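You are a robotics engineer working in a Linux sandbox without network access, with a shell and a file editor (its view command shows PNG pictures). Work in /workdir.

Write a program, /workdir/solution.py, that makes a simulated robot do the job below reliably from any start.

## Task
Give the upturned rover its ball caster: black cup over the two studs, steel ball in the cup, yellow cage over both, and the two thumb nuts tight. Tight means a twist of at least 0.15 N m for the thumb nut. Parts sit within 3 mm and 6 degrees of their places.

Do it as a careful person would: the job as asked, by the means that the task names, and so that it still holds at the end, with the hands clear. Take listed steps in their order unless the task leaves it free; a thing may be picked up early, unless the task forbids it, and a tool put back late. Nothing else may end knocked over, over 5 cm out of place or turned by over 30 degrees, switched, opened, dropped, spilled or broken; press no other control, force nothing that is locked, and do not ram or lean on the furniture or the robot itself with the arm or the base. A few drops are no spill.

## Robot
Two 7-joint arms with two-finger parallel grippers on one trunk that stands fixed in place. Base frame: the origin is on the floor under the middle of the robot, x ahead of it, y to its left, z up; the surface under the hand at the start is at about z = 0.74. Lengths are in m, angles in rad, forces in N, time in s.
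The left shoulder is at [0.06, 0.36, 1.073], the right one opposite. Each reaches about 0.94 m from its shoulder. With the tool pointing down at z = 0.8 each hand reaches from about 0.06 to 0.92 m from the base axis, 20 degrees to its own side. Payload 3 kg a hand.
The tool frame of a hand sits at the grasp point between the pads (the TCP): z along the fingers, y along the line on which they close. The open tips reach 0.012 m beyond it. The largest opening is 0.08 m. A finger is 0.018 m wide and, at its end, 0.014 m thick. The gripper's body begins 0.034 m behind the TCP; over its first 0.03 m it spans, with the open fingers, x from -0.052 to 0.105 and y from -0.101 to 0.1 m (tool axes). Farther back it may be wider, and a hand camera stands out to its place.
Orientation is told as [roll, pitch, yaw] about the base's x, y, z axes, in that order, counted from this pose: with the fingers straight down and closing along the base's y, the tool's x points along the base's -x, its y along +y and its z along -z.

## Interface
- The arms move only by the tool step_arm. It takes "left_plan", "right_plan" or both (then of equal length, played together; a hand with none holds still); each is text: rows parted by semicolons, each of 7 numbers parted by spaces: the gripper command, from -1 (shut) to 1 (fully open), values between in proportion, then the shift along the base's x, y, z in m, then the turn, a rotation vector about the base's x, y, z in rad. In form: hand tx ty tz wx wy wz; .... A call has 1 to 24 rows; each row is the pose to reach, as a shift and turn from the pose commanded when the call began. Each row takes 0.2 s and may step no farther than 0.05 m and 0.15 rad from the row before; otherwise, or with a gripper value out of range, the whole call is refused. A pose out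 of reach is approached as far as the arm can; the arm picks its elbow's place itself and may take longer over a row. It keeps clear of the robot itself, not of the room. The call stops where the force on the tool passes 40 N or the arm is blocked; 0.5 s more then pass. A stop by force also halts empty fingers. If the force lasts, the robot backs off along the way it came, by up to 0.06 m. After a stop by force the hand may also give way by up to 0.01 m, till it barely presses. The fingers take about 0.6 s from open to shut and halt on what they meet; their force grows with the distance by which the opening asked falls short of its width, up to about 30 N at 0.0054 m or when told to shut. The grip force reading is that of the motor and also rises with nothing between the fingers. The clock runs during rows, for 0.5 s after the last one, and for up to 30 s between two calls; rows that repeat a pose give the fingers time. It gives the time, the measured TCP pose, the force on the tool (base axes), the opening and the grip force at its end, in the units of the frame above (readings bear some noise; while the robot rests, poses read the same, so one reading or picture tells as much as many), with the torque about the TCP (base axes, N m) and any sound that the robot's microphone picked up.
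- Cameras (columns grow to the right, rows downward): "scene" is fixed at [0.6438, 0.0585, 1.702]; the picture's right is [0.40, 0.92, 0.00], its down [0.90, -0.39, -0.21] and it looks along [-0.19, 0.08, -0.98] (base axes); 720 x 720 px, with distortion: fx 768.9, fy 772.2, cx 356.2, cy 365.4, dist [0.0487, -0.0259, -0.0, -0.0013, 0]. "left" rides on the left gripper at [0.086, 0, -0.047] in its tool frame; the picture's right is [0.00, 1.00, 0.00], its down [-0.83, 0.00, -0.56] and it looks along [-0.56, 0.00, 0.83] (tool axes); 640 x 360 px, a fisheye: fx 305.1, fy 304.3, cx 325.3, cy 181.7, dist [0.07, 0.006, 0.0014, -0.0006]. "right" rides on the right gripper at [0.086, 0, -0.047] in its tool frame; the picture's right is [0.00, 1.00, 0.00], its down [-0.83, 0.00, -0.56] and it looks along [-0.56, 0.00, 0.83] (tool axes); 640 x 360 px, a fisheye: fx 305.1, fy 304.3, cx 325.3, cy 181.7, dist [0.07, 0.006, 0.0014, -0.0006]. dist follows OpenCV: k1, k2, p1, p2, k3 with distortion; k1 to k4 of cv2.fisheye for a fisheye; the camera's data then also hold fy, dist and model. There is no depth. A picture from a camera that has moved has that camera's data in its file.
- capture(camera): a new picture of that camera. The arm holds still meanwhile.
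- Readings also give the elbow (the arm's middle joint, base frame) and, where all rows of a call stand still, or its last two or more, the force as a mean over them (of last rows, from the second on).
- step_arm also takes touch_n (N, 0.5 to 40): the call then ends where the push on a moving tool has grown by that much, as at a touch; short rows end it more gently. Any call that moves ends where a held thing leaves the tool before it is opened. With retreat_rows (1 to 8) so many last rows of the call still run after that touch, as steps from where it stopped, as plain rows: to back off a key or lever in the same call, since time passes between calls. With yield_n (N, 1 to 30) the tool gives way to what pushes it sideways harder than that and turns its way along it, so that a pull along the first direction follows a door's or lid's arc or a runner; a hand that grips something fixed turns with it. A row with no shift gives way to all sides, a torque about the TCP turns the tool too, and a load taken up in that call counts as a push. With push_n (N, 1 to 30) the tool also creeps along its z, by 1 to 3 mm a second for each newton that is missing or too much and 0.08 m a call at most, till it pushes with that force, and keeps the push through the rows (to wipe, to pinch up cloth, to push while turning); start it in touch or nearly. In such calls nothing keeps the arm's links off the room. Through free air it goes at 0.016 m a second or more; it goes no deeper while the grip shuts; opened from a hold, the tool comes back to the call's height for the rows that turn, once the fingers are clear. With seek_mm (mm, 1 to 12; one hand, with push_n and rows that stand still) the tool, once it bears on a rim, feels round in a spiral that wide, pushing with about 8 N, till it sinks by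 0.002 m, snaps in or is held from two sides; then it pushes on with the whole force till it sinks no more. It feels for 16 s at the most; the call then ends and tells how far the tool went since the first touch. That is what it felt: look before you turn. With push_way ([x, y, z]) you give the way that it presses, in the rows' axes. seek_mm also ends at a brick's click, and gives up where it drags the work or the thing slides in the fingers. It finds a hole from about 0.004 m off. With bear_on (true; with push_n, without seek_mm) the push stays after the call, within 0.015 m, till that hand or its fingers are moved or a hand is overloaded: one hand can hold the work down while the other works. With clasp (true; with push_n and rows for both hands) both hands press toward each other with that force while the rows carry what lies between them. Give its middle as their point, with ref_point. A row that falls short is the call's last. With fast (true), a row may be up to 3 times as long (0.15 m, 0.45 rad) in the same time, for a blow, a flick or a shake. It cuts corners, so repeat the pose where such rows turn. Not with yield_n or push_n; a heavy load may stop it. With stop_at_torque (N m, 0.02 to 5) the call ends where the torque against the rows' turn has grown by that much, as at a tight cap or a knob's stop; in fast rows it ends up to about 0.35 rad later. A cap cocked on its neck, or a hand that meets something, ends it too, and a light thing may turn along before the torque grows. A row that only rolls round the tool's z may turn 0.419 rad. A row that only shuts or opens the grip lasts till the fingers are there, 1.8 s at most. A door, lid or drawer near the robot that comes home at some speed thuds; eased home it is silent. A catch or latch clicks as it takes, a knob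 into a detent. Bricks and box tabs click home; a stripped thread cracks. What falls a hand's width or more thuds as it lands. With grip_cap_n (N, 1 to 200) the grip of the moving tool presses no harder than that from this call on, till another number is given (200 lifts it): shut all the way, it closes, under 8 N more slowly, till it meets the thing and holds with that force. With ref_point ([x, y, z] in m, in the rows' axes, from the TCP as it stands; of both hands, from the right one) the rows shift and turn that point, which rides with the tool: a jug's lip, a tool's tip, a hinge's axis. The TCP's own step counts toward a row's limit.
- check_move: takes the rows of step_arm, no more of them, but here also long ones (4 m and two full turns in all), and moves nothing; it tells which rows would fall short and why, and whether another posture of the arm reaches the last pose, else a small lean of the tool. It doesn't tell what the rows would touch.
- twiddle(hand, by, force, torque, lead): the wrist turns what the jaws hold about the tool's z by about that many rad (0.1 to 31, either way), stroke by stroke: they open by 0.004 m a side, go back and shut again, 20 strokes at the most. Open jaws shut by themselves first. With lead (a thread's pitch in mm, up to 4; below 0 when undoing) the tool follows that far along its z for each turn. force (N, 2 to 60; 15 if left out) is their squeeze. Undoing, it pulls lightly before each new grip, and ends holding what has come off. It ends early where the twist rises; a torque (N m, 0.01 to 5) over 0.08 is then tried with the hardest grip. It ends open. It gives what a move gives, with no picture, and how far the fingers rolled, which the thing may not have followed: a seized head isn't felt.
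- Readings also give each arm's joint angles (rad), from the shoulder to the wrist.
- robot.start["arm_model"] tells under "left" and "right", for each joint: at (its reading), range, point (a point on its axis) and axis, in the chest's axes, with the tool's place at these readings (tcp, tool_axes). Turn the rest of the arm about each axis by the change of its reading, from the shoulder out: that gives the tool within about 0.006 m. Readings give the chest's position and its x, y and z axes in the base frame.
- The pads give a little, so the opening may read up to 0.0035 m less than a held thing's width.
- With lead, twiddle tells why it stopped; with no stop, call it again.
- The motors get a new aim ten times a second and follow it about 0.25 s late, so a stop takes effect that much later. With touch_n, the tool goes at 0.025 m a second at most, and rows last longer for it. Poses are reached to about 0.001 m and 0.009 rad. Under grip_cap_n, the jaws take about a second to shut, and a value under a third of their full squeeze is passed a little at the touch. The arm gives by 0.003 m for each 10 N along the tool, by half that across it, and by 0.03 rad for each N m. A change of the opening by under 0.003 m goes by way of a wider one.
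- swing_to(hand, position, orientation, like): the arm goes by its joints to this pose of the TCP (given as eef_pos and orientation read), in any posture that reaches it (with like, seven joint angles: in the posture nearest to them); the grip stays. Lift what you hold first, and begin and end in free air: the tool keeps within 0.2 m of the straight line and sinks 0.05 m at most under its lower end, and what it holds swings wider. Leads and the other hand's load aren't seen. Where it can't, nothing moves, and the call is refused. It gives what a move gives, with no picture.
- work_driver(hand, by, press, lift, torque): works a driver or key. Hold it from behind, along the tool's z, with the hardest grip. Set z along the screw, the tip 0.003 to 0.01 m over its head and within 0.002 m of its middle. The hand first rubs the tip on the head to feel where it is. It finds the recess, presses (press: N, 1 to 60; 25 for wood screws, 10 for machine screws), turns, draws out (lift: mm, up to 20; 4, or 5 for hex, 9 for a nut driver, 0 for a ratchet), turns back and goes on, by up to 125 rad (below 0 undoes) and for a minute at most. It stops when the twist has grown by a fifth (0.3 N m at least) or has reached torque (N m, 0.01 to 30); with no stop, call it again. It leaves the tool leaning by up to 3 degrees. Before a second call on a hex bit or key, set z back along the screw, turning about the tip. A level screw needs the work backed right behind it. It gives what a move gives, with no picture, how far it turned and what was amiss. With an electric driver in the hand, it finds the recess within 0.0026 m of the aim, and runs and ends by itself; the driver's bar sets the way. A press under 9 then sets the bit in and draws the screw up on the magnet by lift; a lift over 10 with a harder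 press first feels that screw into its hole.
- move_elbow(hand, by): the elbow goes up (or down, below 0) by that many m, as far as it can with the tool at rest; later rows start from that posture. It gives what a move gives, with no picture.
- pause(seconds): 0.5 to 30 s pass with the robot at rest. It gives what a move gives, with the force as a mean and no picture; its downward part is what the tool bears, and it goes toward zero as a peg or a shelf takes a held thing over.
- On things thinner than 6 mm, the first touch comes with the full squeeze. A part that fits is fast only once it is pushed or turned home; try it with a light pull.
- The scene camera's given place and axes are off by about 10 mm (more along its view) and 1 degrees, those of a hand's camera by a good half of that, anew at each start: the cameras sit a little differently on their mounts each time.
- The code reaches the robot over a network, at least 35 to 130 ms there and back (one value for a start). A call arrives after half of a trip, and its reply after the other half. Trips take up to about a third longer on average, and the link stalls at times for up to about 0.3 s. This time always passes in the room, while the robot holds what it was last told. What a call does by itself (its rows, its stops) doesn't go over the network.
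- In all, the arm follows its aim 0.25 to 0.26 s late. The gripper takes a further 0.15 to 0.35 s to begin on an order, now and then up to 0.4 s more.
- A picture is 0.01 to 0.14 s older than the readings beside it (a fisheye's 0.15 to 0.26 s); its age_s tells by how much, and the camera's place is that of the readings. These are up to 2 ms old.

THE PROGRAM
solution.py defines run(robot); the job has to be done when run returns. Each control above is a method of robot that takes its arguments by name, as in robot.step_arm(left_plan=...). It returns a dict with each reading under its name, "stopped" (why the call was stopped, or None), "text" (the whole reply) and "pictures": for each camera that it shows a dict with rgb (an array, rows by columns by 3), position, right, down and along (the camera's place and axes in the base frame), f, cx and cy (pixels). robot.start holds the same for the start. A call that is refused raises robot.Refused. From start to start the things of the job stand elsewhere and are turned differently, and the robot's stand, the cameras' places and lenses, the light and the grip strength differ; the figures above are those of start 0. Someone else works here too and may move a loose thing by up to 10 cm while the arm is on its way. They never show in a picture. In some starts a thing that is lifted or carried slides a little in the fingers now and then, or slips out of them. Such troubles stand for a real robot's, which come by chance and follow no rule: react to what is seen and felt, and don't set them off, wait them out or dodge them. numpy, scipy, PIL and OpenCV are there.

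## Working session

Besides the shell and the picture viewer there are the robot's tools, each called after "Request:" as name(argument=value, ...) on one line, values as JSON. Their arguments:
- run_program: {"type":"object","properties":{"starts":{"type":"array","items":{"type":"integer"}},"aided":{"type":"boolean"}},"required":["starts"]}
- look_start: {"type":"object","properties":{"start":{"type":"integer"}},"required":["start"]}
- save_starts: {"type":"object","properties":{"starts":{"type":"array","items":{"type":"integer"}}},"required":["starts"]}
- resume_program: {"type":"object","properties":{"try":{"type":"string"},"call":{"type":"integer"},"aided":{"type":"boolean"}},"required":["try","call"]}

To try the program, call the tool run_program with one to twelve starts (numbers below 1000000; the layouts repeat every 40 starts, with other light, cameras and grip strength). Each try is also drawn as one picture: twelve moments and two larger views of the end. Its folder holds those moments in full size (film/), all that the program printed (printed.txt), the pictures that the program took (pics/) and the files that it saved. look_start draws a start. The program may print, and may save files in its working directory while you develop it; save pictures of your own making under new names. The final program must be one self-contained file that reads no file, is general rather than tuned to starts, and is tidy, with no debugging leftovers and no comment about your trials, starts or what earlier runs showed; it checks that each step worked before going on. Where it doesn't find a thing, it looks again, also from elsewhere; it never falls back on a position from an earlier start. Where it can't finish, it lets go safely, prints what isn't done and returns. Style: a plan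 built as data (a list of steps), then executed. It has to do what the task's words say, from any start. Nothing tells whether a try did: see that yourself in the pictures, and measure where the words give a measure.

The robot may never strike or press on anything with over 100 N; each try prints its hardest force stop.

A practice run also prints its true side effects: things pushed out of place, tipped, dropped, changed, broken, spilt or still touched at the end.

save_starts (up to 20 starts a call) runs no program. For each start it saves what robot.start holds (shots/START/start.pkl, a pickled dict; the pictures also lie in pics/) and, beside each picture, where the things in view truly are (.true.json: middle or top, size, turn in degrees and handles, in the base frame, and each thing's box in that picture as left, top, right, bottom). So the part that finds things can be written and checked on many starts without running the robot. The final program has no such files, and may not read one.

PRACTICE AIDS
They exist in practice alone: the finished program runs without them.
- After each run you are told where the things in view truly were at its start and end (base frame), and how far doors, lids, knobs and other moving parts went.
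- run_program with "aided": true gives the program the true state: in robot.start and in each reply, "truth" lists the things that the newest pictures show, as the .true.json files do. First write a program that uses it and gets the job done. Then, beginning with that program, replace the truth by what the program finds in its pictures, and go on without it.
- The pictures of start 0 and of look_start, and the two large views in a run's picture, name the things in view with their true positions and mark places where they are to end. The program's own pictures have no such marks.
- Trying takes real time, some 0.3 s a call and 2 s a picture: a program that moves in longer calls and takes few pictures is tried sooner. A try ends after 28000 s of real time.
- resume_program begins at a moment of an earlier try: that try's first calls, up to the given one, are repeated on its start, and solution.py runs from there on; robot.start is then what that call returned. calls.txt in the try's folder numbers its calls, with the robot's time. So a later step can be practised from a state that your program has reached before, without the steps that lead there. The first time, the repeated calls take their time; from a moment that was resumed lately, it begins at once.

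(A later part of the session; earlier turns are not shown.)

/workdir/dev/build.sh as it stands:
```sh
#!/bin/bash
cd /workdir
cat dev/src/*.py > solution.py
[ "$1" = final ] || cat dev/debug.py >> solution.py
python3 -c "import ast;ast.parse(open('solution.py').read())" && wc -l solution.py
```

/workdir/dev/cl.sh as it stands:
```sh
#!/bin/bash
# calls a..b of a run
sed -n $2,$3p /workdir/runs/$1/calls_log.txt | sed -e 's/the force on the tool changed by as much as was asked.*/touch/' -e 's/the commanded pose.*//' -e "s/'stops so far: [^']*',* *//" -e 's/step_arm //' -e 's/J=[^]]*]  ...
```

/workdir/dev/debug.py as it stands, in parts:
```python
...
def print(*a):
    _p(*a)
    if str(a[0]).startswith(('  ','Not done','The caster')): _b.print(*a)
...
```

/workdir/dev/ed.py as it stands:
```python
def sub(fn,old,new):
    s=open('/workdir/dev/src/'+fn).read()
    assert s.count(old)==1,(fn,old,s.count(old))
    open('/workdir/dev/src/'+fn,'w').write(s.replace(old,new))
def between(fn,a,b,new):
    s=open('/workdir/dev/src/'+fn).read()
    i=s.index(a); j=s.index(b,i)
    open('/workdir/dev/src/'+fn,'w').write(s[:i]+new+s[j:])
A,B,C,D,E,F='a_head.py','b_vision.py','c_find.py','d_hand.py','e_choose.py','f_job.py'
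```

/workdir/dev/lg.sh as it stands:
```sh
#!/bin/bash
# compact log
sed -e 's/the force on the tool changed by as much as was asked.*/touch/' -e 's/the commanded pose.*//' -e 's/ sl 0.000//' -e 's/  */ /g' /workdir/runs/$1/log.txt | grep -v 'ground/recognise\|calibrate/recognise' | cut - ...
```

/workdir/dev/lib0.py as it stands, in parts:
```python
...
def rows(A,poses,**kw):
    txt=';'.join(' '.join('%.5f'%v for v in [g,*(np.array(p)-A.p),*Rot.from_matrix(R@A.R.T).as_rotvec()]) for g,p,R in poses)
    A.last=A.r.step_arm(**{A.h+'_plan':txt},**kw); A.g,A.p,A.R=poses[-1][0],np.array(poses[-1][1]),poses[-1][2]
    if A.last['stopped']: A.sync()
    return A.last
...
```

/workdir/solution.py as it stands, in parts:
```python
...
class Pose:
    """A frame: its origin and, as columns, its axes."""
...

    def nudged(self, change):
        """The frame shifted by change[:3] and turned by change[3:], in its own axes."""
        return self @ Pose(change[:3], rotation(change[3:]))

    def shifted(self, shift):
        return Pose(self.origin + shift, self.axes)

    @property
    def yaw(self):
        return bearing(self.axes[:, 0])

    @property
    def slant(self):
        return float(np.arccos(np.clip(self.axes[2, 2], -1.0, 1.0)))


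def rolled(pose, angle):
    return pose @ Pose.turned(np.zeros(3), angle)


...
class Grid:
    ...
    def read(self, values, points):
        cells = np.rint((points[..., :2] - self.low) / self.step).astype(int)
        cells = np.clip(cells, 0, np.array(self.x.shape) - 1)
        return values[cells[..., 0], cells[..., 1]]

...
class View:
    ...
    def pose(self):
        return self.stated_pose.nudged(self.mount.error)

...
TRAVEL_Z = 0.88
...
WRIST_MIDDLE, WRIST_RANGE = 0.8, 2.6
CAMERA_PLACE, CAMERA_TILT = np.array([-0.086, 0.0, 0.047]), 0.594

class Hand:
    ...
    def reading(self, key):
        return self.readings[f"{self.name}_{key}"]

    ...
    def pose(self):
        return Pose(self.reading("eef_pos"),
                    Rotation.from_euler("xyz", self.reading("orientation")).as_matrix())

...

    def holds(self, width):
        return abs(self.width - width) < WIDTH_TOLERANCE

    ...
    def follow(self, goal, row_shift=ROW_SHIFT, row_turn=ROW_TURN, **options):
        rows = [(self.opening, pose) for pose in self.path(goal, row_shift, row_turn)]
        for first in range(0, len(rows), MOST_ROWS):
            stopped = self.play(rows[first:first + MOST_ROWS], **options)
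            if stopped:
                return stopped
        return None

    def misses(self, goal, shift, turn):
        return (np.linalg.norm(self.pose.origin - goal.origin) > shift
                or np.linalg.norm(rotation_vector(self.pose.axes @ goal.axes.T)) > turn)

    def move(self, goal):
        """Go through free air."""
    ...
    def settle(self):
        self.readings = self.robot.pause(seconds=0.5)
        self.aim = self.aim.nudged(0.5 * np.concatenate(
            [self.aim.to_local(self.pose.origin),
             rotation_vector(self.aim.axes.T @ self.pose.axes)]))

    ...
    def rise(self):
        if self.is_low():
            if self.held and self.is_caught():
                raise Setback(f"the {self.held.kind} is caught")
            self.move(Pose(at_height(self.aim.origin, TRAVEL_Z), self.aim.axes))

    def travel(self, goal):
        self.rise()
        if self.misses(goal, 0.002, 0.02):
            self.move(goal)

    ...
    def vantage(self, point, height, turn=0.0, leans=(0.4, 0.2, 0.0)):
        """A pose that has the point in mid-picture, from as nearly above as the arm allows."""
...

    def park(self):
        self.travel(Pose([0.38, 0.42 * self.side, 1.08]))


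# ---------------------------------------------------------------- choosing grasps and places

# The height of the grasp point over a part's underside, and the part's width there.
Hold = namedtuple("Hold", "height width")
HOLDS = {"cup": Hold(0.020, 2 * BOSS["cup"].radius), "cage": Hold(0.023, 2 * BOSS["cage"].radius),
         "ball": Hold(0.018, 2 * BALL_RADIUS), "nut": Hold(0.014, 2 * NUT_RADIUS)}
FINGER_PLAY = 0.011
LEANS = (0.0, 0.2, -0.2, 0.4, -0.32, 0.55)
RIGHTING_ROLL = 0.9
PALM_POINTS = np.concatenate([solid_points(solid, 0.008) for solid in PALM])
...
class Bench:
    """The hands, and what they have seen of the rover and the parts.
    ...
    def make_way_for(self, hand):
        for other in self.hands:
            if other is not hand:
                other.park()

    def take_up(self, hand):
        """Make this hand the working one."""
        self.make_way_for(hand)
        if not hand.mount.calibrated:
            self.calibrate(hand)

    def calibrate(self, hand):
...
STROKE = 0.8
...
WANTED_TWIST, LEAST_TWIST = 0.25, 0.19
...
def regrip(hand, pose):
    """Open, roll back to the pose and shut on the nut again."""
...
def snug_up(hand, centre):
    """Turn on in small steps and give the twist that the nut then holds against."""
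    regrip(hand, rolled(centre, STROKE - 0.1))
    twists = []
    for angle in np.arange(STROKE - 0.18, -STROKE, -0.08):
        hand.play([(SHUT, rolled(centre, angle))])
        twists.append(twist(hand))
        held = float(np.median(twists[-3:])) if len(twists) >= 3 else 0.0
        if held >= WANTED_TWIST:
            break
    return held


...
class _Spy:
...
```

```bash
cd /workdir && dev/lg.sh 029_start16 170 | awk '/tighten the second/{f=1} f' | head -30; cat dev/t21.py
```

```text
tighten the second nut
 fit trim_rover/rover_in rover ['589l'] sup 0.80 at [ 0.6868 -0.173 0.79 ] yaw 1.687 moved [ 0.4 -4.1 -0. ] err [-0.8 -3.8 -0. ]
 #437 t=738.3 ['stopped in row 4 (left hand): the torque grew by the amount asked; 
 #458 t=759.7 ['stopped in row 2 (left hand): the torque grew by the amount asked; 
 #479 t=781.0 ['stopped in row 2 (left hand): the torque grew by the amount asked; 
 #503 t=805.6 ["stopped in row 10 (left hand): touch
 the second nut is not tight
 fit trim_rover/rover_in rover ['811l'] sup 0.86 at [ 0.6849 -0.1722 0.79 ] yaw 1.674 moved [-1.9 0.9 -0. ] err [-0.7 -0. -0. ]
 #525 t=830.3 ['stopped in row 2 (left hand): the torque grew by the amount asked; 
 #546 t=851.4 ['stopped in row 4 (left hand): the torque grew by the amount asked; 
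 #567 t=873.1 ['stopped in row 1 (left hand): the torque grew by the amount asked; 
 #591 t=897.3 ["stopped in row 10 (left hand): touch
 the second nut holds against 0.23 N m, -0.1 mm above the cage
== #592 t=898.4
let go
== #594 t=900.5
leave the rover where it stood
== #594 t=900.5
take the hands away
The caster is fitted and both nuts are tight.
end 595 905.7
from fv import *
import re,os
for d in sorted(glob.glob('/workdir/runs/0*')):
    if not os.path.exists(d+'/log.txt') or not os.path.exists(d+'/fits.pkl.gz'): continue
    L=open(d+'/log.txt').read().split('\n')
    for i,l in enumerate(L):
        m=re.match(r'\s+the (\w+) slipped out',l)
        if not m: continue
        kind=m.group(1); t=None
        for k in range(i-1,max(i-4,0),-1):
            mm=re.search(r'#(\d+) t=([\d.]+)',L[k])
            if mm: n,t=int(mm.group(1)),float(mm.group(2)); break
        if t is None: print(d[14:],kind,'?'); continue
        C=open(d+'/calls_log.txt').read().split('\n')
        p=re.search(r'p=(\[.*?\])',C[n-1]); p0=re.search(r'p=(\[.*?\])',C[n-2])
        F=[f for f in fits(d[14:]) if f['kind']==kind and f['views'][-1][0] and int(f['views'][-1][0][:-1])>t and f['truth']]
        tr=[(x['centre'],x.get('tilt')) for x in F[0]['truth']] if F else None
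        print(d[14:],kind,n,'from',p0 and p0.group(1),'at',p and p.group(1),tr, 'FAIL' if any(x.startswith('Not done') for x in L) else 'ok')
```

```bash
cd /workdir && dev/cl.sh 029_start16 432 505 200 | sed -e 's/ left rows/ rows/' | cut -c1-170
```

```text
#432 t=726.8 {} rows=8 p=[0.6807, -0.1224, 0.8173] o=[-0.005, 0.002, -0.653] F=[-0.6, -0.7, 0.8] T=[-0.04, 0.04, 0.0] w=0.0256 []
#433 t=728.3 {'stop_at_torque': 0.15} rows=5 p=[0.6801, -0.1226, 0.8174] o=[0.0, 0.003, -2.253] F=[-2.0, 0.9, 1.8] T=[0.0, 0.02, -0.01] w=0.0256 []
#434 t=731.7 {} rows=8 p=[0.6805, -0.1219, 0.8174] o=[-0.002, 0.002, -0.654] F=[-0.3, -0.1, 0.6] T=[0.07, 0.01, -0.05] w=0.0247 []
#435 t=733.3 {'stop_at_torque': 0.15} rows=5 p=[0.6808, -0.1219, 0.8172] o=[-0.002, 0.004, -2.259] F=[-0.6, 0.2, 0.2] T=[0.02, 0.0, -0.03] w=0.0244 []
#436 t=736.7 {} rows=8 p=[0.6805, -0.1222, 0.8176] o=[0.001, 0.005, -0.658] F=[0.1, 2.6, 1.5] T=[0.02, -0.07, 0.0] w=0.0252 []
#437 t=738.3 {'stop_at_torque': 0.15} rows=5 p=[0.6802, -0.1227, 0.8172] o=[0.0, 0.003, -1.7] F=[1.0, -3.2, 0.3] T=[-0.06, -0.17, -0.14] w=0.0244 ['stopped in row 4 (left
#438 t=741.3 {} rows=6 p=[0.6807, -0.1219, 0.817] o=[-0.005, 0.002, -0.743] F=[-1.7, -1.5, 0.0] T=[-0.04, -0.01, 0.02] w=0.0255 []
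#439 t=742.1 {} rows=1 p=[0.6804, -0.1217, 0.817] o=[-0.003, -0.005, -0.824] F=[-3.6, -1.2, 0.1] T=[0.04, -0.03, 0.03] w=0.0255 []
#440 t=742.9 {} rows=1 p=[0.6802, -0.1214, 0.817] o=[0.0, -0.003, -0.91] F=[-1.6, -2.8, 0.2] T=[-0.07, 0.04, 0.08] w=0.0252 []
#441 t=743.7 {} rows=1 p=[0.6802, -0.1212, 0.817] o=[-0.002, -0.004, -0.991] F=[-3.6, -1.4, 0.8] T=[0.05, -0.05, -0.08] w=0.0248 []
#442 t=744.5 {} rows=1 p=[0.6803, -0.1214, 0.8171] o=[0.0, -0.003, -1.061] F=[0.0, -0.7, 0.3] T=[0.08, 0.04, 0.09] w=0.0244 []
#443 t=745.3 {} rows=1 p=[0.6803, -0.1214, 0.8171] o=[0.0, -0.005, -1.134] F=[-0.8, 0.2, 0.9] T=[0.03, 0.18, 0.19] w=0.0244 []
#444 t=746.0 {} rows=1 p=[0.6805, -0.1217, 0.817] o=[-0.001, -0.003, -1.218] F=[-3.4, 0.1, 0.4] T=[-0.01, -0.13, 0.28] w=0.0247 []
#445 t=746.8 {} rows=1 p=[0.6805, -0.1216, 0.817] o=[-0.002, -0.004, -1.299] F=[-1.0, -0.1, 0.0] T=[-0.05, -0.16, 0.11] w=0.025 []
#446 t=747.6 {} rows=1 p=[0.6804, -0.121, 0.817] o=[-0.001, -0.003, -1.379] F=[-2.2, 0.5, -0.3] T=[0.03, -0.13, 0.14] w=0.0252 []
#447 t=748.4 {} rows=1 p=[0.6804, -0.1209, 0.8171] o=[0.0, -0.002, -1.461] F=[0.4, -0.8, 0.7] T=[0.04, -0.06, 0.15] w=0.0253 []
#448 t=749.2 {} rows=1 p=[0.6805, -0.1209, 0.8171] o=[0.0, -0.003, -1.543] F=[1.7, -1.7, 0.8] T=[-0.03, 0.05, 0.09] w=0.0253 []
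#449 t=750.0 {} rows=1 p=[0.6806, -0.1213, 0.817] o=[-0.002, -0.002, -1.623] F=[-4.2, 1.2, 1.8] T=[-0.01, -0.12, -0.02] w=0.0251 []
#450 t=750.8 {} rows=1 p=[0.6806, -0.1212, 0.8171] o=[-0.002, -0.002, -1.71] F=[-0.5, 0.1, 0.5] T=[0.01, 0.0, -0.06] w=0.0251 []
#451 t=751.5 {} rows=1 p=[0.6807, -0.1223, 0.8172] o=[-0.002, 0.0, -1.782] F=[-1.3, 1.8, 1.4] T=[0.07, 0.02, 0.01] w=0.0245 []
#452 t=752.3 {} rows=1 p=[0.6805, -0.1228, 0.8172] o=[0.0, 0.0, -1.855] F=[-0.9, 0.4, 0.8] T=[0.02, 0.08, 0.33] w=0.0245 []
#453 t=753.1 {} rows=1 p=[0.6806, -0.1223, 0.8172] o=[0.0, -0.002, -1.941] F=[-0.4, 0.0, -0.3] T=[-0.04, -0.09, 0.17] w=0.025 []
#454 t=753.9 {} rows=1 p=[0.6806, -0.1222, 0.8172] o=[0.0, -0.002, -2.017] F=[-1.0, 1.4, 1.0] T=[0.04, 0.13, 0.13] w=0.0254 []
#455 t=754.7 {} rows=1 p=[0.6806, -0.1222, 0.8171] o=[0.0, 0.0, -2.101] F=[-0.5, -1.7, 1.4] T=[-0.07, -0.1, 0.17] w=0.0255 []
#456 t=755.5 {} rows=1 p=[0.6805, -0.1222, 0.817] o=[0.0, -0.001, -2.18] F=[0.4, -0.1, -0.3] T=[-0.04, -0.07, 0.09] w=0.0255 []
#457 t=758.9 {} rows=7 p=[0.6817, -0.1219, 0.8166] o=[0.0, 0.002, -0.647] F=[-1.3, -1.2, 0.6] T=[0.0, -0.02, 0.0] w=0.0249 []
#458 t=759.7 {'stop_at_torque': 0.15} rows=5 p=[0.6814, -0.1217, 0.8164] o=[0.0, 0.002, -0.658] F=[-1.4, 0.1, 0.6] T=[0.04, 0.03, 0.15] w=0.025 ['stopped in row 2 (left h
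#459 t=762.1 {} rows=4 p=[0.6814, -0.1218, 0.8165] o=[0.0, 0.002, -0.765] F=[-0.7, 0.3, 0.5] T=[0.02, -0.09, 0.03] w=0.0251 []
#460 t=762.9 {} rows=1 p=[0.6812, -0.1216, 0.8165] o=[0.0, 0.0, -0.836] F=[2.6, -1.2, 0.0] T=[-0.06, 0.0, 0.13] w=0.0255 []
#461 t=763.7 {} rows=1 p=[0.6812, -0.1216, 0.8166] o=[0.0, 0.0, -0.918] F=[-0.8, 0.2, 0.4] T=[-0.04, 0.07, 0.15] w=0.0255 []
#462 t=764.6 {} rows=1 p=[0.6808, -0.1206, 0.8164] o=[0.001, 0.0, -1.002] F=[0.0, 2.5, 0.0] T=[-0.04, 0.01, 0.08] w=0.0251 []
#463 t=765.4 {} rows=1 p=[0.681, -0.1209, 0.8165] o=[0.004, 0.004, -1.078] F=[1.5, 2.6, -0.3] T=[0.03, -0.05, 0.02] w=0.0249 []
#464 t=766.4 {} rows=1 p=[0.6807, -0.1209, 0.8166] o=[0.0, -0.002, -1.163] F=[3.3, 1.5, -2.5] T=[0.01, -0.01, 0.0] w=0.0243 []
#465 t=767.2 {} rows=1 p=[0.6809, -0.1218, 0.8165] o=[0.002, 0.0, -1.229] F=[0.3, 2.5, -1.0] T=[-0.03, -0.13, 0.24] w=0.0243 []
#466 t=768.1 {} rows=1 p=[0.6809, -0.1218, 0.8167] o=[0.0, 0.0, -1.311] F=[-0.4, 1.7, 0.3] T=[0.04, -0.06, 0.28] w=0.0249 []
#467 t=768.9 {} rows=1 p=[0.6808, -0.1219, 0.8169] o=[0.0, 0.0, -1.396] F=[-1.4, 0.3, -0.2] T=[-0.06, -0.13, 0.17] w=0.0251 []
#468 t=769.7 {} rows=1 p=[0.6807, -0.1221, 0.817] o=[0.002, -0.002, -1.477] F=[1.1, -4.2, 0.3] T=[-0.03, 0.01, 0.11] w=0.0256 []
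#469 t=770.4 {} rows=1 p=[0.6807, -0.1219, 0.817] o=[0.002, -0.002, -1.555] F=[-0.1, 0.0, -0.8] T=[-0.02, -0.14, 0.07] w=0.0256 []
#470 t=771.2 {} rows=1 p=[0.6806, -0.1219, 0.817] o=[0.002, -0.002, -1.641] F=[-0.3, -1.0, 0.2] T=[-0.01, 0.04, 0.09] w=0.0251 []
#471 t=772.0 {} rows=1 p=[0.6805, -0.1219, 0.817] o=[0.002, -0.002, -1.719] F=[0.0, -0.2, -0.4] T=[0.02, 0.0, 0.04] w=0.0249 []
#472 t=772.8 {} rows=1 p=[0.6805, -0.1219, 0.817] o=[0.0, -0.002, -1.801] F=[0.3, -2.0, -0.8] T=[-0.04, -0.18, -0.01] w=0.0243 []
#473 t=773.6 {} rows=1 p=[0.6802, -0.1224, 0.8172] o=[0.0, -0.002, -1.875] F=[-0.2, -0.7, 1.5] T=[0.08, 0.1, 0.29] w=0.0243 []
#474 t=774.4 {} rows=1 p=[0.6801, -0.1223, 0.8171] o=[0.002, -0.002, -1.95] F=[-0.7, 0.9, 2.0] T=[0.06, 0.09, 0.19] w=0.0249 []
#475 t=775.2 {} rows=1 p=[0.6802, -0.1217, 0.8169] o=[0.002, -0.002, -2.035] F=[-1.1, -2.7, 1.8] T=[-0.11, -0.08, 0.15] w=0.0251 []
#476 t=776.0 {} rows=1 p=[0.6801, -0.1218, 0.8166] o=[-0.002, -0.002, -2.113] F=[-3.6, 0.7, 3.6] T=[0.03, 0.13, 0.16] w=0.0254 []
#477 t=776.8 {} rows=1 p=[0.6801, -0.1218, 0.8165] o=[-0.005, -0.001, -2.194] F=[-3.3, 2.0, 3.6] T=[0.04, 0.06, 0.11] w=0.0254 []
#478 t=780.1 {} rows=7 p=[0.6809, -0.1214, 0.817] o=[0.0, 0.004, -0.656] F=[0.9, 2.0, -0.3] T=[0.06, -0.06, 0.01] w=0.0246 []
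#479 t=781.0 {'stop_at_torque': 0.15} rows=5 p=[0.6812, -0.1216, 0.817] o=[0.002, 0.001, -0.663] F=[1.4, 0.5, 0.2] T=[0.06, -0.13, 0.09] w=0.0247 ['stopped in row 2 (left
#480 t=783.4 {} rows=4 p=[0.6807, -0.1211, 0.8166] o=[0.002, 0.004, -0.759] F=[-0.3, -0.6, -0.4] T=[0.07, -0.11, 0.05] w=0.0252 []
#481 t=784.1 {} rows=1 p=[0.6805, -0.1207, 0.8164] o=[0.002, 0.002, -0.836] F=[0.8, -1.4, -0.7] T=[-0.04, -0.03, 0.07] w=0.0253 []
#482 t=784.9 {} rows=1 p=[0.6807, -0.1209, 0.8164] o=[0.004, 0.004, -0.916] F=[0.4, 0.2, 0.5] T=[0.01, 0.1, 0.03] w=0.0253 []
#483 t=785.7 {} rows=1 p=[0.6806, -0.1209, 0.8164] o=[0.004, 0.003, -1.0] F=[-1.4, -1.2, -0.3] T=[-0.01, -0.04, 0.09] w=0.0252 []
#484 t=786.5 {} rows=1 p=[0.6806, -0.1209, 0.8164] o=[0.0, -0.003, -1.08] F=[0.3, 1.7, -0.4] T=[0.05, 0.0, -0.04] w=0.0248 []
#485 t=787.3 {} rows=1 p=[0.6807, -0.121, 0.8164] o=[0.0, -0.003, -1.164] F=[-1.6, -0.2, 1.2] T=[-0.04, -0.01, -0.16] w=0.0246 []
#486 t=788.1 {} rows=1 p=[0.6806, -0.1208, 0.8164] o=[0.0, -0.004, -1.235] F=[2.5, -1.4, 0.0] T=[-0.02, -0.1, 0.24] w=0.0243 []
#487 t=789.0 {} rows=1 p=[0.6807, -0.1212, 0.8164] o=[-0.005, 0.0, -1.311] F=[5.6, -2.0, 0.2] T=[0.03, 0.01, 0.21] w=0.0248 []
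#488 t=789.7 {} rows=1 p=[0.6805, -0.1216, 0.8164] o=[-0.003, 0.0, -1.396] F=[1.4, 0.4, 0.0] T=[0.03, 0.14, 0.13] w=0.0252 []
#489 t=790.5 {} rows=1 p=[0.6805, -0.1217, 0.8164] o=[-0.003, 0.0, -1.478] F=[0.8, 0.0, 0.2] T=[-0.02, -0.13, 0.13] w=0.0255 []
#490 t=791.3 {} rows=1 p=[0.6804, -0.1219, 0.8164] o=[-0.002, 0.0, -1.556] F=[0.1, 0.1, -0.3] T=[-0.01, 0.0, 0.1] w=0.0255 []
#491 t=792.1 {} rows=1 p=[0.6803, -0.1214, 0.8163] o=[-0.002, 0.0, -1.642] F=[-0.3, -2.2, 1.2] T=[0.01, 0.09, 0.04] w=0.0254 []
#492 t=792.9 {} rows=1 p=[0.6803, -0.1212, 0.8162] o=[0.0, 0.0, -1.721] F=[-1.2, -1.3, 0.7] T=[0.01, -0.06, 0.03] w=0.0252 []
#493 t=793.7 {} rows=1 p=[0.6803, -0.1211, 0.8161] o=[-0.001, 0.002, -1.803] F=[-0.3, -0.9, 0.1] T=[0.02, -0.01, -0.02] w=0.0248 []
#494 t=794.5 {} rows=1 p=[0.6805, -0.1216, 0.816] o=[0.0, 0.002, -1.871] F=[-2.9, -0.3, 0.8] T=[0.09, 0.18, 0.19] w=0.0246 []
#495 t=795.3 {} rows=1 p=[0.6804, -0.1217, 0.816] o=[-0.002, 0.002, -1.949] F=[-1.0, -0.4, 0.6] T=[-0.08, -0.11, 0.19] w=0.0246 []
#496 t=796.0 {} rows=1 p=[0.6804, -0.1215, 0.8161] o=[0.0, 0.002, -2.033] F=[0.6, -1.4, 0.3] T=[0.0, 0.03, 0.22] w=0.0251 []
#497 t=796.8 {} rows=1 p=[0.6803, -0.1216, 0.816] o=[-0.002, 0.004, -2.112] F=[-1.8, 2.6, 1.8] T=[0.04, 0.1, 0.14] w=0.0253 []
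#498 t=797.6 {} rows=1 p=[0.6799, -0.1222, 0.8162] o=[-0.002, 0.004, -2.194] F=[-0.9, 1.0, 1.5] T=[0.07, 0.11, 0.11] w=0.0253 []
#499 t=799.0 {} rows=1 p=[0.6799, -0.1221, 0.8162] o=[0.0, 0.004, -2.199] F=[0.4, -0.2, 0.8] T=[0.01, -0.01, -0.01] w=0.0323 []
#500 t=800.8 {} rows=6 p=[0.6807, -0.1211, 0.8161] o=[-0.004, 0.0, -1.459] F=[0.3, -0.6, 0.5] T=[0.0, 0.0, 0.01] w=0.0323 []
#501 t=801.7 {} rows=1 p=[0.679, -0.1214, 0.8398] o=[-0.002, 0.0, -1.463] F=[0.1, -0.1, 0.1] T=[0.02, -0.02, 0.0] w=0.0323 []
#502 t=803.1 {} rows=1 p=[0.6791, -0.1214, 0.8402] o=[-0.004, 0.0, -1.463] F=[0.0, 0.0, -0.2] T=[0.0, 0.05, -0.01] w=0.0121 []
#503 t=805.6 {'touch_n': 3.0} rows=10 p=[0.681, -0.1205, 0.8273] o=[-0.004, 0.0, -1.463] F=[0.3, -0.6, -0.1] T=[0.0, 0.02, -0.01] w=0.012 ["stopped in row 10 (left hand):
#504 t=806.6 {} rows=2 p=[0.6793, -0.1216, 0.881] o=[-0.004, 0.0, -1.463] F=[0.6, -0.3, -0.2] T=[0.02, 0.02, -0.02] w=0.0121 []
```

```bash
cd /workdir && python3 - <<'E'
import re,glob,numpy as np
for d in sorted(glob.glob('runs/029_*')):
    out={}
    for l in open(d+'/calls_log.txt'):
        m=re.search(r' (left|right) rows.* J=(\[.*?\])',l)
        if m: out.setdefault(m.group(1),[]).append(eval(m.group(2)))
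    for h,J in out.items():
        J=np.array(J); print(d[5:],h[0],'min',np.round(J.min(0),1),'max',np.round(J.max(0),1))
E
```

```text
029_start16 l min [-0.2 -0.7 -0.2  0.9 -0.4  0.5 -1.5] max [0.6 1.2 0.4 2.7 0.4 1.6 0.9]
029_start16 r min [-2.3 -1.3 -0.1  0.9 -0.6  0.7 -2.8] max [0.7 1.2 2.5 2.7 1.2 1.8 1.1]
029_start25 l min [-0.2 -0.7 -0.2  1.4 -0.5  0.3 -1.4] max [0.6 0.9 0.5 2.7 0.4 1.4 0.8]
029_start25 r min [-0.  -0.7 -0.1  1.3 -0.4  0.9 -0.8] max [0.4 0.7 0.3 2.7 0.2 1.4 0.8]
029_start29 l min [-0.4 -0.7 -0.3  1.3 -0.7  0.2 -1.7] max [0.7 0.9 0.7 2.7 0.3 1.5 1.5]
029_start29 r min [ 0.  -0.7 -0.2  1.3 -0.4  0.9 -0.8] max [0.5 0.7 0.3 2.7 0.3 1.4 0.8]
029_start30 l min [-0.1 -0.7 -0.2  1.  -0.5  0.3 -2.2] max [0.5 1.1 0.5 2.7 0.3 1.5 0.6]
029_start30 r min [-0.4 -0.7 -0.1  1.  -0.5  0.7 -2. ] max [0.5 1.2 0.5 2.7 0.3 1.6 0.7]
029_start34 l min [-0.2 -0.7 -0.1  0.9 -0.5  0.4 -1.9] max [0.5 1.1 0.5 2.7 0.3 1.3 0.6]
029_start34 r min [-0.6 -0.8 -0.1  1.  -1.1  0.6 -2.8] max [0.6 1.3 1.1 2.7 0.3 1.6 0.7]
029_start35 l min [-0.1 -0.7 -0.1  1.  -0.4  0.3 -1.6] max [0.6 1.1 0.5 2.7 0.3 1.4 0.8]
029_start35 r min [ 0.  -0.7 -0.2  1.1 -0.4  0.8 -0.8] max [0.5 0.8 0.3 2.7 0.3 1.7 0.7]
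029_start37 l min [-0.6 -0.8 -0.1  1.1 -0.5  0.4 -1.4] max [0.6 0.9 0.7 2.7 0.3 1.8 0.8]
029_start37 r min [-0.  -0.8 -0.5  0.9 -0.5  0.5 -2.7] max [0.6 1.3 0.5 2.7 0.3 1.6 0.7]
029_start38 l min [-0.2 -0.7 -0.1  1.  -0.4  0.5 -1.6] max [0.7 1.2 0.3 2.7 0.4 1.5 1.4]
029_start38 r min [-0.3 -0.7 -0.2  1.2 -0.4  0.8 -1. ] max [0.6 1.1 0.5 2.7 0.3 1.5 1.6]
```

```bash
cd /workdir && python3 - <<'E'
import re,glob,numpy as np
for l in open('runs/029_start16/calls_log.txt'):
    m=re.search(r'^(#\d+ t=[\d.]+).* (right) rows=(\d+) p=(\[.*?\]) o=(\[.*?\]).* J=(\[.*?\]) E=(\[.*?\])',l)
    if m:
        n=int(m.group(1).split()[0][1:])
        J=np.array(eval(m.group(6)))
        if 'last' not in globals() or abs(J[[0,2]]-last[[0,2]]).max()>0.2:
            print(m.group(1),np.round(eval(m.group(4)),2),np.round(eval(m.group(5)),1),np.round(J,1),np.round(eval(m.group(7)),2)); last=J
E
```

```text
#2 t=4.2 [ 0.38 -0.42  1.08] [ 0. -0.  0.] [-0.1 -0.7 -0.1  2.7 -0.1  1.2 -0.1] [-0.09 -0.36  1.36]
#4 t=11.2 [ 0.67 -0.17  0.98] [-0.   0.4  0.3] [ 0.2  0.6  0.1  1.4 -0.1  1.6  0. ] [ 0.3  -0.29  1.28]
#22 t=36.8 [ 0.38 -0.42  1.08] [-0.  0.  0.] [-0.1 -0.7 -0.1  2.7 -0.1  1.2 -0.1] [-0.09 -0.36  1.37]
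#62 t=98.8 [0.6  0.11 0.95] [-0.   0.   0.7] [ 0.5  0.7  0.3  1.4 -0.2  1.1  0.1] [ 0.28 -0.22  1.27]
#75 t=117.5 [ 0.69 -0.15  0.88] [-0.  -0.   1.7] [-0.1  0.6  0.4  1.8 -0.3  0.8 -1.2] [ 0.3  -0.34  1.29]
#92 t=139.0 [0.5  0.2  0.93] [0.  0.2 0.9] [ 0.7  0.8  0.3  1.2 -0.3  1.4  0.1] [ 0.26 -0.16  1.23]
#103 t=155.1 [0.5  0.2  0.88] [0.  0.  2.1] [ 0.5  0.8  0.6  1.5 -0.5  1.  -0.9] [ 0.28 -0.2   1.24]
#104 t=158.1 [ 0.69 -0.16  0.88] [ 0. -0. -3.] [-0.3  0.7  0.7  1.8 -0.6  0.9 -2.7] [ 0.32 -0.39  1.27]
#116 t=174.9 [ 0.43 -0.38  1.05] [-0.   0.   0.5] [-0.7 -0.6  0.6  2.6  0.4  1.1 -0.9] [-0.02 -0.25  1.37]
#142 t=218.8 [0.6  0.12 0.94] [0.  0.  0.7] [-1.8 -0.8  2.3  1.4  0.6  1.2 -0.3] [ 0.19 -0.11  1.24]
#151 t=230.9 [0.64 0.16 0.77] [ 0.  -0.   0.5] [-2.  -1.3  2.4  0.9  0.8  1.1 -0.1] [ 0.26 -0.1   1.09]
#160 t=242.5 [ 0.69 -0.15  0.84] [ 0.  -0.   1.8] [-2.2 -0.8  2.5  1.7  0.6  0.8 -1.8] [ 0.27 -0.18  1.25]
#173 t=258.9 [ 0.65 -0.01  0.93] [0.  0.2 0.5] [-2.  -0.9  2.2  1.4  0.7  1.4 -0.3] [ 0.23 -0.13  1.22]
#176 t=264.5 [ 0.38 -0.42  1.08] [ 0. -0.  0.] [-0.9 -0.9  0.6  2.7  0.5  1.3 -0.6] [-0.03 -0.17  1.32]
#197 t=306.0 [0.61 0.01 0.91] [0.  0.4 0.6] [-2.  -1.   2.3  1.2  0.6  1.6 -0.3] [ 0.25 -0.12  1.2 ]
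#201 t=312.2 [ 0.59 -0.01  0.88] [-0.  -0.  -1.1] [-1.6 -0.9  2.   1.8  1.   1.1  1.1] [ 0.14 -0.09  1.23]
#210 t=328.7 [ 0.69 -0.2   0.88] [0.  0.  1.6] [-2.2 -0.7  2.4  1.8  0.6  0.9 -1.7] [ 0.26 -0.19  1.27]
#287 t=480.3 [ 0.7  -0.21  0.82] [-0.  0.  1.] [-2.1 -1.   2.2  1.7  1.   1.  -1.3] [ 0.26 -0.14  1.19]
#336 t=538.5 [ 0.38 -0.42  1.08] [0. 0. 0.] [-1.2 -1.1  0.8  2.6  0.7  1.5 -0.9] [ 0.03 -0.1   1.26]
#341 t=550.5 [ 0.67 -0.16  0.96] [-0.   0.4  0.3] [-2.1 -1.1  1.9  1.3  0.8  1.8 -0.4] [ 0.27 -0.15  1.2 ]
#344 t=555.6 [ 0.38 -0.42  1.08] [0. 0. 0.] [-1.2 -1.1  0.8  2.6  0.7  1.5 -0.9] [ 0.03 -0.1   1.27]
```

```bash
cd /workdir/dev && cp -r src src_bak_029 && python3 - <<'E'
from ed import *
sub(D,'''CAMERA_PLACE, CAMERA_TILT''','''PARKED_JOINTS = [-0.19, -0.73, 0.0, 2.7, 0.0, 1.17, -0.19]
CAMERA_PLACE, CAMERA_TILT''')
sub(D,'''    def holds(self, width):''','''    @property
    def winding(self):
        """The largest turn of the shoulder, the upper arm or the forearm about its own axis."""
        return max(abs(angle) for angle in self.reading("joint angles")[:5:2])

    def holds(self, width):''')
sub(D,'''    def park(self):
        self.travel(Pose([0.38, 0.42 * self.side, 1.08]))
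''','''    def park(self):
        """Go aside, where the arm has room to unwind."""
        goal = Pose([0.38, 0.42 * self.side, 1.08])
        self.rise()
        if self.misses(goal, 0.006, 0.05):
            self.follow(goal)
        if self.winding > 0.5 and self.pose.origin[2] > TRAVEL_Z + 0.04:
            self.readings = self.robot.swing_to(hand=self.name, position=goal.origin.tolist(),
                                                orientation=[0.0, 0.0, 0.0], like=PARKED_JOINTS)
            self.aim = self.pose if self.readings["stopped"] else goal
        if self.misses(goal, 0.02, 0.1):
            self.move(goal)
''')
sub(F,'''        self.make_way_for(hand)
        if not hand.mount.calibrated:''','''        self.make_way_for(hand)
        if hand.winding > 1.6 and not hand.held:
            hand.park()
        if not hand.mount.calibrated:''')
sub(F,'''    """Turn on in small steps and give the twist that the nut then holds against."""
    regrip(hand, rolled(centre, STROKE - 0.1))
    twists = []
''','''    """Turn on in small steps and give the greatest twist that the nut holds against."""
    regrip(hand, rolled(centre, STROKE - 0.1))
    twists, held = [0.0], 0.0
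''')
sub(F,'''        held = float(np.median(twists[-3:])) if len(twists) >= 3 else 0.0
        if held >= WANTED_TWIST:''','''        held = max(held, sorted(twists[-3:])[-2])
        if held >= WANTED_TWIST:''')
E
cat preset.sh; cat > /tmp/unw.py <<'E'

def run(robot):
    global _spy
    _spy=_Spy(robot)
    bench=Bench(_spy)
    for h in bench.hands:
        _b.print(h.name,'before',h.pose.origin,h.reading('joint angles'),h.reading('elbow'))
    for h in bench.hands:
        try: h.park()
        except Exception as e: _b.print('EXC',repr(e))
        _b.print(h.name,'after',h.pose.origin,h.reading('orientation'),h.reading('joint angles'),h.reading('elbow'),h.readings['t'])
        h.travel(h.vantage(np.array([0.62,0.05,0.74]),0.3)); h.settle()
        _b.print(h.name,'aim',h.aim.origin,h.pose.origin,h.reading('joint angles'))
        h.park()
E
./build.sh && cat /tmp/unw.py >> ../solution.py
```

```text
#!/bin/bash
# debug build that starts with some parts fitted / strayed: preset.sh "'cup','ball'" "'nut'" [steps]
cd /workdir; dev/build.sh
cat >> solution.py <<Y

_init=Bench.__init__
def _preset(s,robot):
    _init(s,robot); s.fitted=[$1]; s.strayed={k:np.array([.65,0,.8]) for k in [$2]}
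Bench.__init__=_preset
_mp=make_plan
def make_plan():
    p=_mp(); only=[${3}]
    return [p[i] for i in only] if only else p
Y
2157 solution.py
```

Request:
resume_program(try="029_start16", call=173, aided=true)

```text
start 16: the program crashed; ended at 267 s after 6 calls; force stops 0; side effects: none; picture: runs/030_start16/film.png
truly, at the start (base frame, m): upturned rover middle [0.632, -0.167, 0.787], turned 100.0 degrees; caster cup middle [0.755, 0.224, 0.752], turned 87.0 degrees; steel ball middle [0.505, 0.207, 0.753], turned -43.0 degrees; caster cage middle [0.651, 0.233, 0.763], turned 4.0 degrees; thumb nut middle [0.588, -0.013, 0.746], turned 121.0 degrees; thumb nut middle [0.652, -0.006, 0.746], turned -101.0 degrees; caster parts board middle [0.64, 0.21, 0.745], turned -90.0 degrees; eject button middle [0.791, 0.521, 1.014], slid to -0.0 (shut 0.0, open 0.002)
truly, at the end (base frame, m): upturned rover middle [0.632, -0.167, 0.787], turned 100.0 degrees; caster cup middle [0.688, -0.157, 0.802], turned 100.0 degrees; steel ball middle [0.688, -0.157, 0.822], turned 27.0 degrees; caster cage middle [0.688, -0.157, 0.814], turned 100.0 degrees; thumb nut middle [0.588, -0.013, 0.746], turned 121.0 degrees; thumb nut middle [0.652, -0.006, 0.746], turned -101.0 degrees; thirty-six-tooth gear middle [0.83, 0.011, 0.747], turned -78.0 degrees; twenty-four-tooth gear middle [0.83, 0.07, 0.747], turned -50.0 degrees; caster parts board middle [0.639, 0.21, 0.745], turned -90.0 degrees; gears tray middle [0.86, 0.07, 0.76], turned -90.0 degrees; forty-tooth gear middle [0.83, 0.129, 0.747], turned -126.0 degrees; model wheel middle [0.844, -0.15, 0.755], turned -58.0 degrees; forty-tooth gear middle [0.89, 0.07, 0.747], turned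 -95.0 degrees; model wheel middle [0.896, -0.09, 0.755], turned -52.0 degrees; wheels tray middle [0.87, -0.15, 0.76], turned -90.0 degrees; twenty-tooth gear middle [0.89, 0.129, 0.747], turned -111.0 degrees
truly, parts that move: eject button slides from 0 (shut) to 2 (open) mm: -0 at the start, -0 to -0 on the way, -0 at the end; generator crank turns from 0 (shut) to 360 (open) degrees: -0 at the start, -0 to -0 on the way, -0 at the end; main mouse second button slides from 0 (shut) to 1 (open) mm: -0 at the start, -0 to -0 on the way, -0 at the end; main mouse wheel turns from 0 (shut) to 360 (open) degrees: -0 at the start, -0 to -0 on the way, -0 at the end
left before [0.3787 0.4212 1.0826] [0.021, -0.744, -0.187, 2.702, -0.14, 1.178, -0.065] [-0.0945, 0.3792, 1.3599]
right before [ 0.6457 -0.0095  0.9282] [-1.965, -0.929, 2.199, 1.374, 0.689, 1.405, -0.344] [0.2285, -0.1229, 1.2223]
left after [0.3787 0.4212 1.0826] [0.002, -0.002, -0.002] [0.021, -0.744, -0.187, 2.702, -0.14, 1.178, -0.065] [-0.0945, 0.3792, 1.3599] 258.9
Traceback (most recent call last):
  File "solution.py", line 2169, in run
    h.travel(h.vantage(np.array([0.62,0.05,0.74]),0.3)); h.settle()
    ~~~~~~~~^^^^^^^^^^^^^^^^^^^^^^^^^^^^^^^^^^^^^^^^^^^
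  File "solution.py", line 1069, in travel
    self.move(goal)
    ~~~~~~~~~^^^^^^
  File "solution.py", line 1024, in move
    raise Setback(f"the {self.name} hand does not get to its goal")
<run_path>.Setback: the left hand does not get to its goal
```

Request:
resume_program(try="028_start35", call=88, aided=true)

```text
start 35: the program ran to its end; ended at 144 s after 9 calls; force stops 0; side effects: none; picture: runs/031_start35/film.png
truly, at the start (base frame, m): upturned rover middle [0.649, -0.071, 0.787], turned 148.0 degrees; caster cup middle [0.654, 0.242, 0.757], turned 89.0 degrees; steel ball middle [0.769, 0.329, 0.753], turned 69.0 degrees; caster cage middle [0.598, 0.3, 0.763], turned -90.0 degrees; thumb nut middle [0.753, 0.159, 0.746], turned -45.0 degrees; thumb nut middle [0.516, 0.165, 0.746], turned -104.0 degrees; eject button middle [0.791, 0.571, 1.014], slid to -0.0 (shut 0.0, open 0.002); model wheel middle [0.844, -0.1, 0.755], turned -58.0 degrees; nine-hole beam middle [0.81, -0.26, 0.745], turned -28.0 degrees; caster parts board middle [0.64, 0.26, 0.745], turned -90.0 degrees; wheels tray middle [0.87, -0.1, 0.76], turned -90.0 degrees; model wheel middle [0.896, -0.16, 0.755], turned -62.0 degrees; disc tray middle [0.858, 0.632, 1.036], slid to 0.0 (shut 0.0, open 0.14); programming lead plug middle [0.781, 0.669, 0.968], turned -90.0 degrees; model wheel middle [0.896, -0.04, 0.755], turned -52.0 degrees; thirty-six-tooth gear middle [0.84, -0.34, 0.743], turned -90.0 degrees
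truly, at the end (base frame, m): upturned rover middle [0.649, -0.071, 0.787], turned 148.0 degrees; caster cup middle [0.661, 0.274, 0.757], turned -107.0 degrees; steel ball middle [0.769, 0.329, 0.753], turned 69.0 degrees; caster cage middle [0.598, 0.3, 0.763], turned -90.0 degrees; thumb nut middle [0.753, 0.159, 0.746], turned -45.0 degrees; thumb nut middle [0.516, 0.165, 0.746], turned -104.0 degrees; eject button middle [0.791, 0.571, 1.014], slid to -0.0 (shut 0.0, open 0.002)
truly, parts that move: eject button slides from 0 (shut) to 2 (open) mm: -0 at the start, -0 to -0 on the way, -0 at the end; disc tray slides from 0 (shut) to 140 (open) mm: 0 at the start, 0 to 0 on the way, 0 at the end; main mouse second button slides from 0 (shut) to 1 (open) mm: -0 at the start, -0 to -0 on the way, -0 at the end; main mouse main button slides from 0 (shut) to 1 (open) mm: -0 at the start, -0 to -0 on the way, -0 at the end
left before [0.6538 0.2411 0.9263] [0.164, 0.283, 0.08, 2.363, -2.855, 0.88, -0.831] [0.2233, 0.3236, 1.353]
right before [ 0.3799 -0.42    1.08  ] [0.01, -0.737, -0.176, 2.704, -0.129, 1.168, -0.07] [-0.093, -0.3754, 1.362]
left after [0.38   0.42   1.0798] [0.004, 0.0, 0.0] [-0.18, -0.726, -0.002, 2.707, -0.005, 1.159, -0.182] [-0.0883, 0.3362, 1.3645] 126.0
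left aim [0.6431 0.0373 0.9633] [0.6429 0.0375 0.9633] [0.302, 0.782, 0.318, 1.169, -0.195, 1.625, 0.105]
right after [ 0.3799 -0.42    1.08  ] [0.0, 0.0, -0.002] [0.01, -0.737, -0.176, 2.704, -0.129, 1.168, -0.07] [-0.093, -0.3754, 1.362] 119.4
right aim [0.6015 0.0357 0.9768] [0.6012 0.0347 0.9768] [0.475, 0.593, 0.202, 1.436, -0.112, 1.323, 0.061]
```

```bash
cd /workdir/dev && sed -i 's/    for h in bench.hands:\n        try/XX/' /tmp/unw.py && python3 - <<'E'
s=open('/tmp/unw.py').read().replace("    for h in bench.hands:\n        try","    for h in bench.hands[::-1]:\n        try")
open('/tmp/unw.py','w').write(s)
E
./build.sh && cat /tmp/unw.py >> ../solution.py
```

```text
2157 solution.py
```

Request:
resume_program(try="029_start16", call=173)

```text
start 16: the program ran to its end; ended at 281 s after 8 calls; force stops 0; side effects: none; picture: runs/032_start16/film.png
truly, at the start (base frame, m): upturned rover middle [0.632, -0.167, 0.787], turned 100.0 degrees; caster cup middle [0.755, 0.224, 0.752], turned 87.0 degrees; steel ball middle [0.505, 0.207, 0.753], turned -43.0 degrees; caster cage middle [0.651, 0.233, 0.763], turned 4.0 degrees; thumb nut middle [0.588, -0.013, 0.746], turned 121.0 degrees; thumb nut middle [0.652, -0.006, 0.746], turned -101.0 degrees; caster parts board middle [0.64, 0.21, 0.745], turned -90.0 degrees; eject button middle [0.791, 0.521, 1.014], slid to -0.0 (shut 0.0, open 0.002)
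truly, at the end (base frame, m): upturned rover middle [0.632, -0.167, 0.787], turned 100.0 degrees; caster cup middle [0.688, -0.157, 0.802], turned 100.0 degrees; steel ball middle [0.688, -0.157, 0.822], turned 27.0 degrees; caster cage middle [0.688, -0.157, 0.814], turned 100.0 degrees; thumb nut middle [0.588, -0.013, 0.746], turned 121.0 degrees; thumb nut middle [0.652, -0.006, 0.746], turned -101.0 degrees
truly, parts that move: eject button slides from 0 (shut) to 2 (open) mm: -0 at the start, -0 to -0 on the way, -0 at the end
left before [0.3787 0.4212 1.0826] [0.021, -0.744, -0.187, 2.702, -0.14, 1.178, -0.065] [-0.0945, 0.3792, 1.3599]
right before [ 0.6457 -0.0095  0.9282] [-1.965, -0.929, 2.199, 1.374, 0.689, 1.405, -0.344] [0.2285, -0.1229, 1.2223]
right after [ 0.3803 -0.4197  1.0798] [0.0, -0.002, 0.002] [-0.18, -0.724, -0.003, 2.707, -0.003, 1.157, -0.183] [-0.085, -0.3332, 1.3621] 264.6
right aim [0.6011 0.0368 0.977 ] [0.6004 0.0368 0.9771] [0.333, 0.621, 0.396, 1.433, -0.22, 1.333, 0.127]
left after [0.3787 0.4212 1.0826] [0.002, -0.002, -0.002] [0.021, -0.744, -0.187, 2.702, -0.14, 1.178, -0.065] [-0.0945, 0.3792, 1.3599] 258.9
left aim [0.6431 0.0374 0.9626] [0.6429 0.0377 0.962 ] [0.428, 0.764, 0.12, 1.169, -0.075, 1.613, 0.038]
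```

```bash
cd /workdir/dev && ./build.sh
```

```text
2157 solution.py
```

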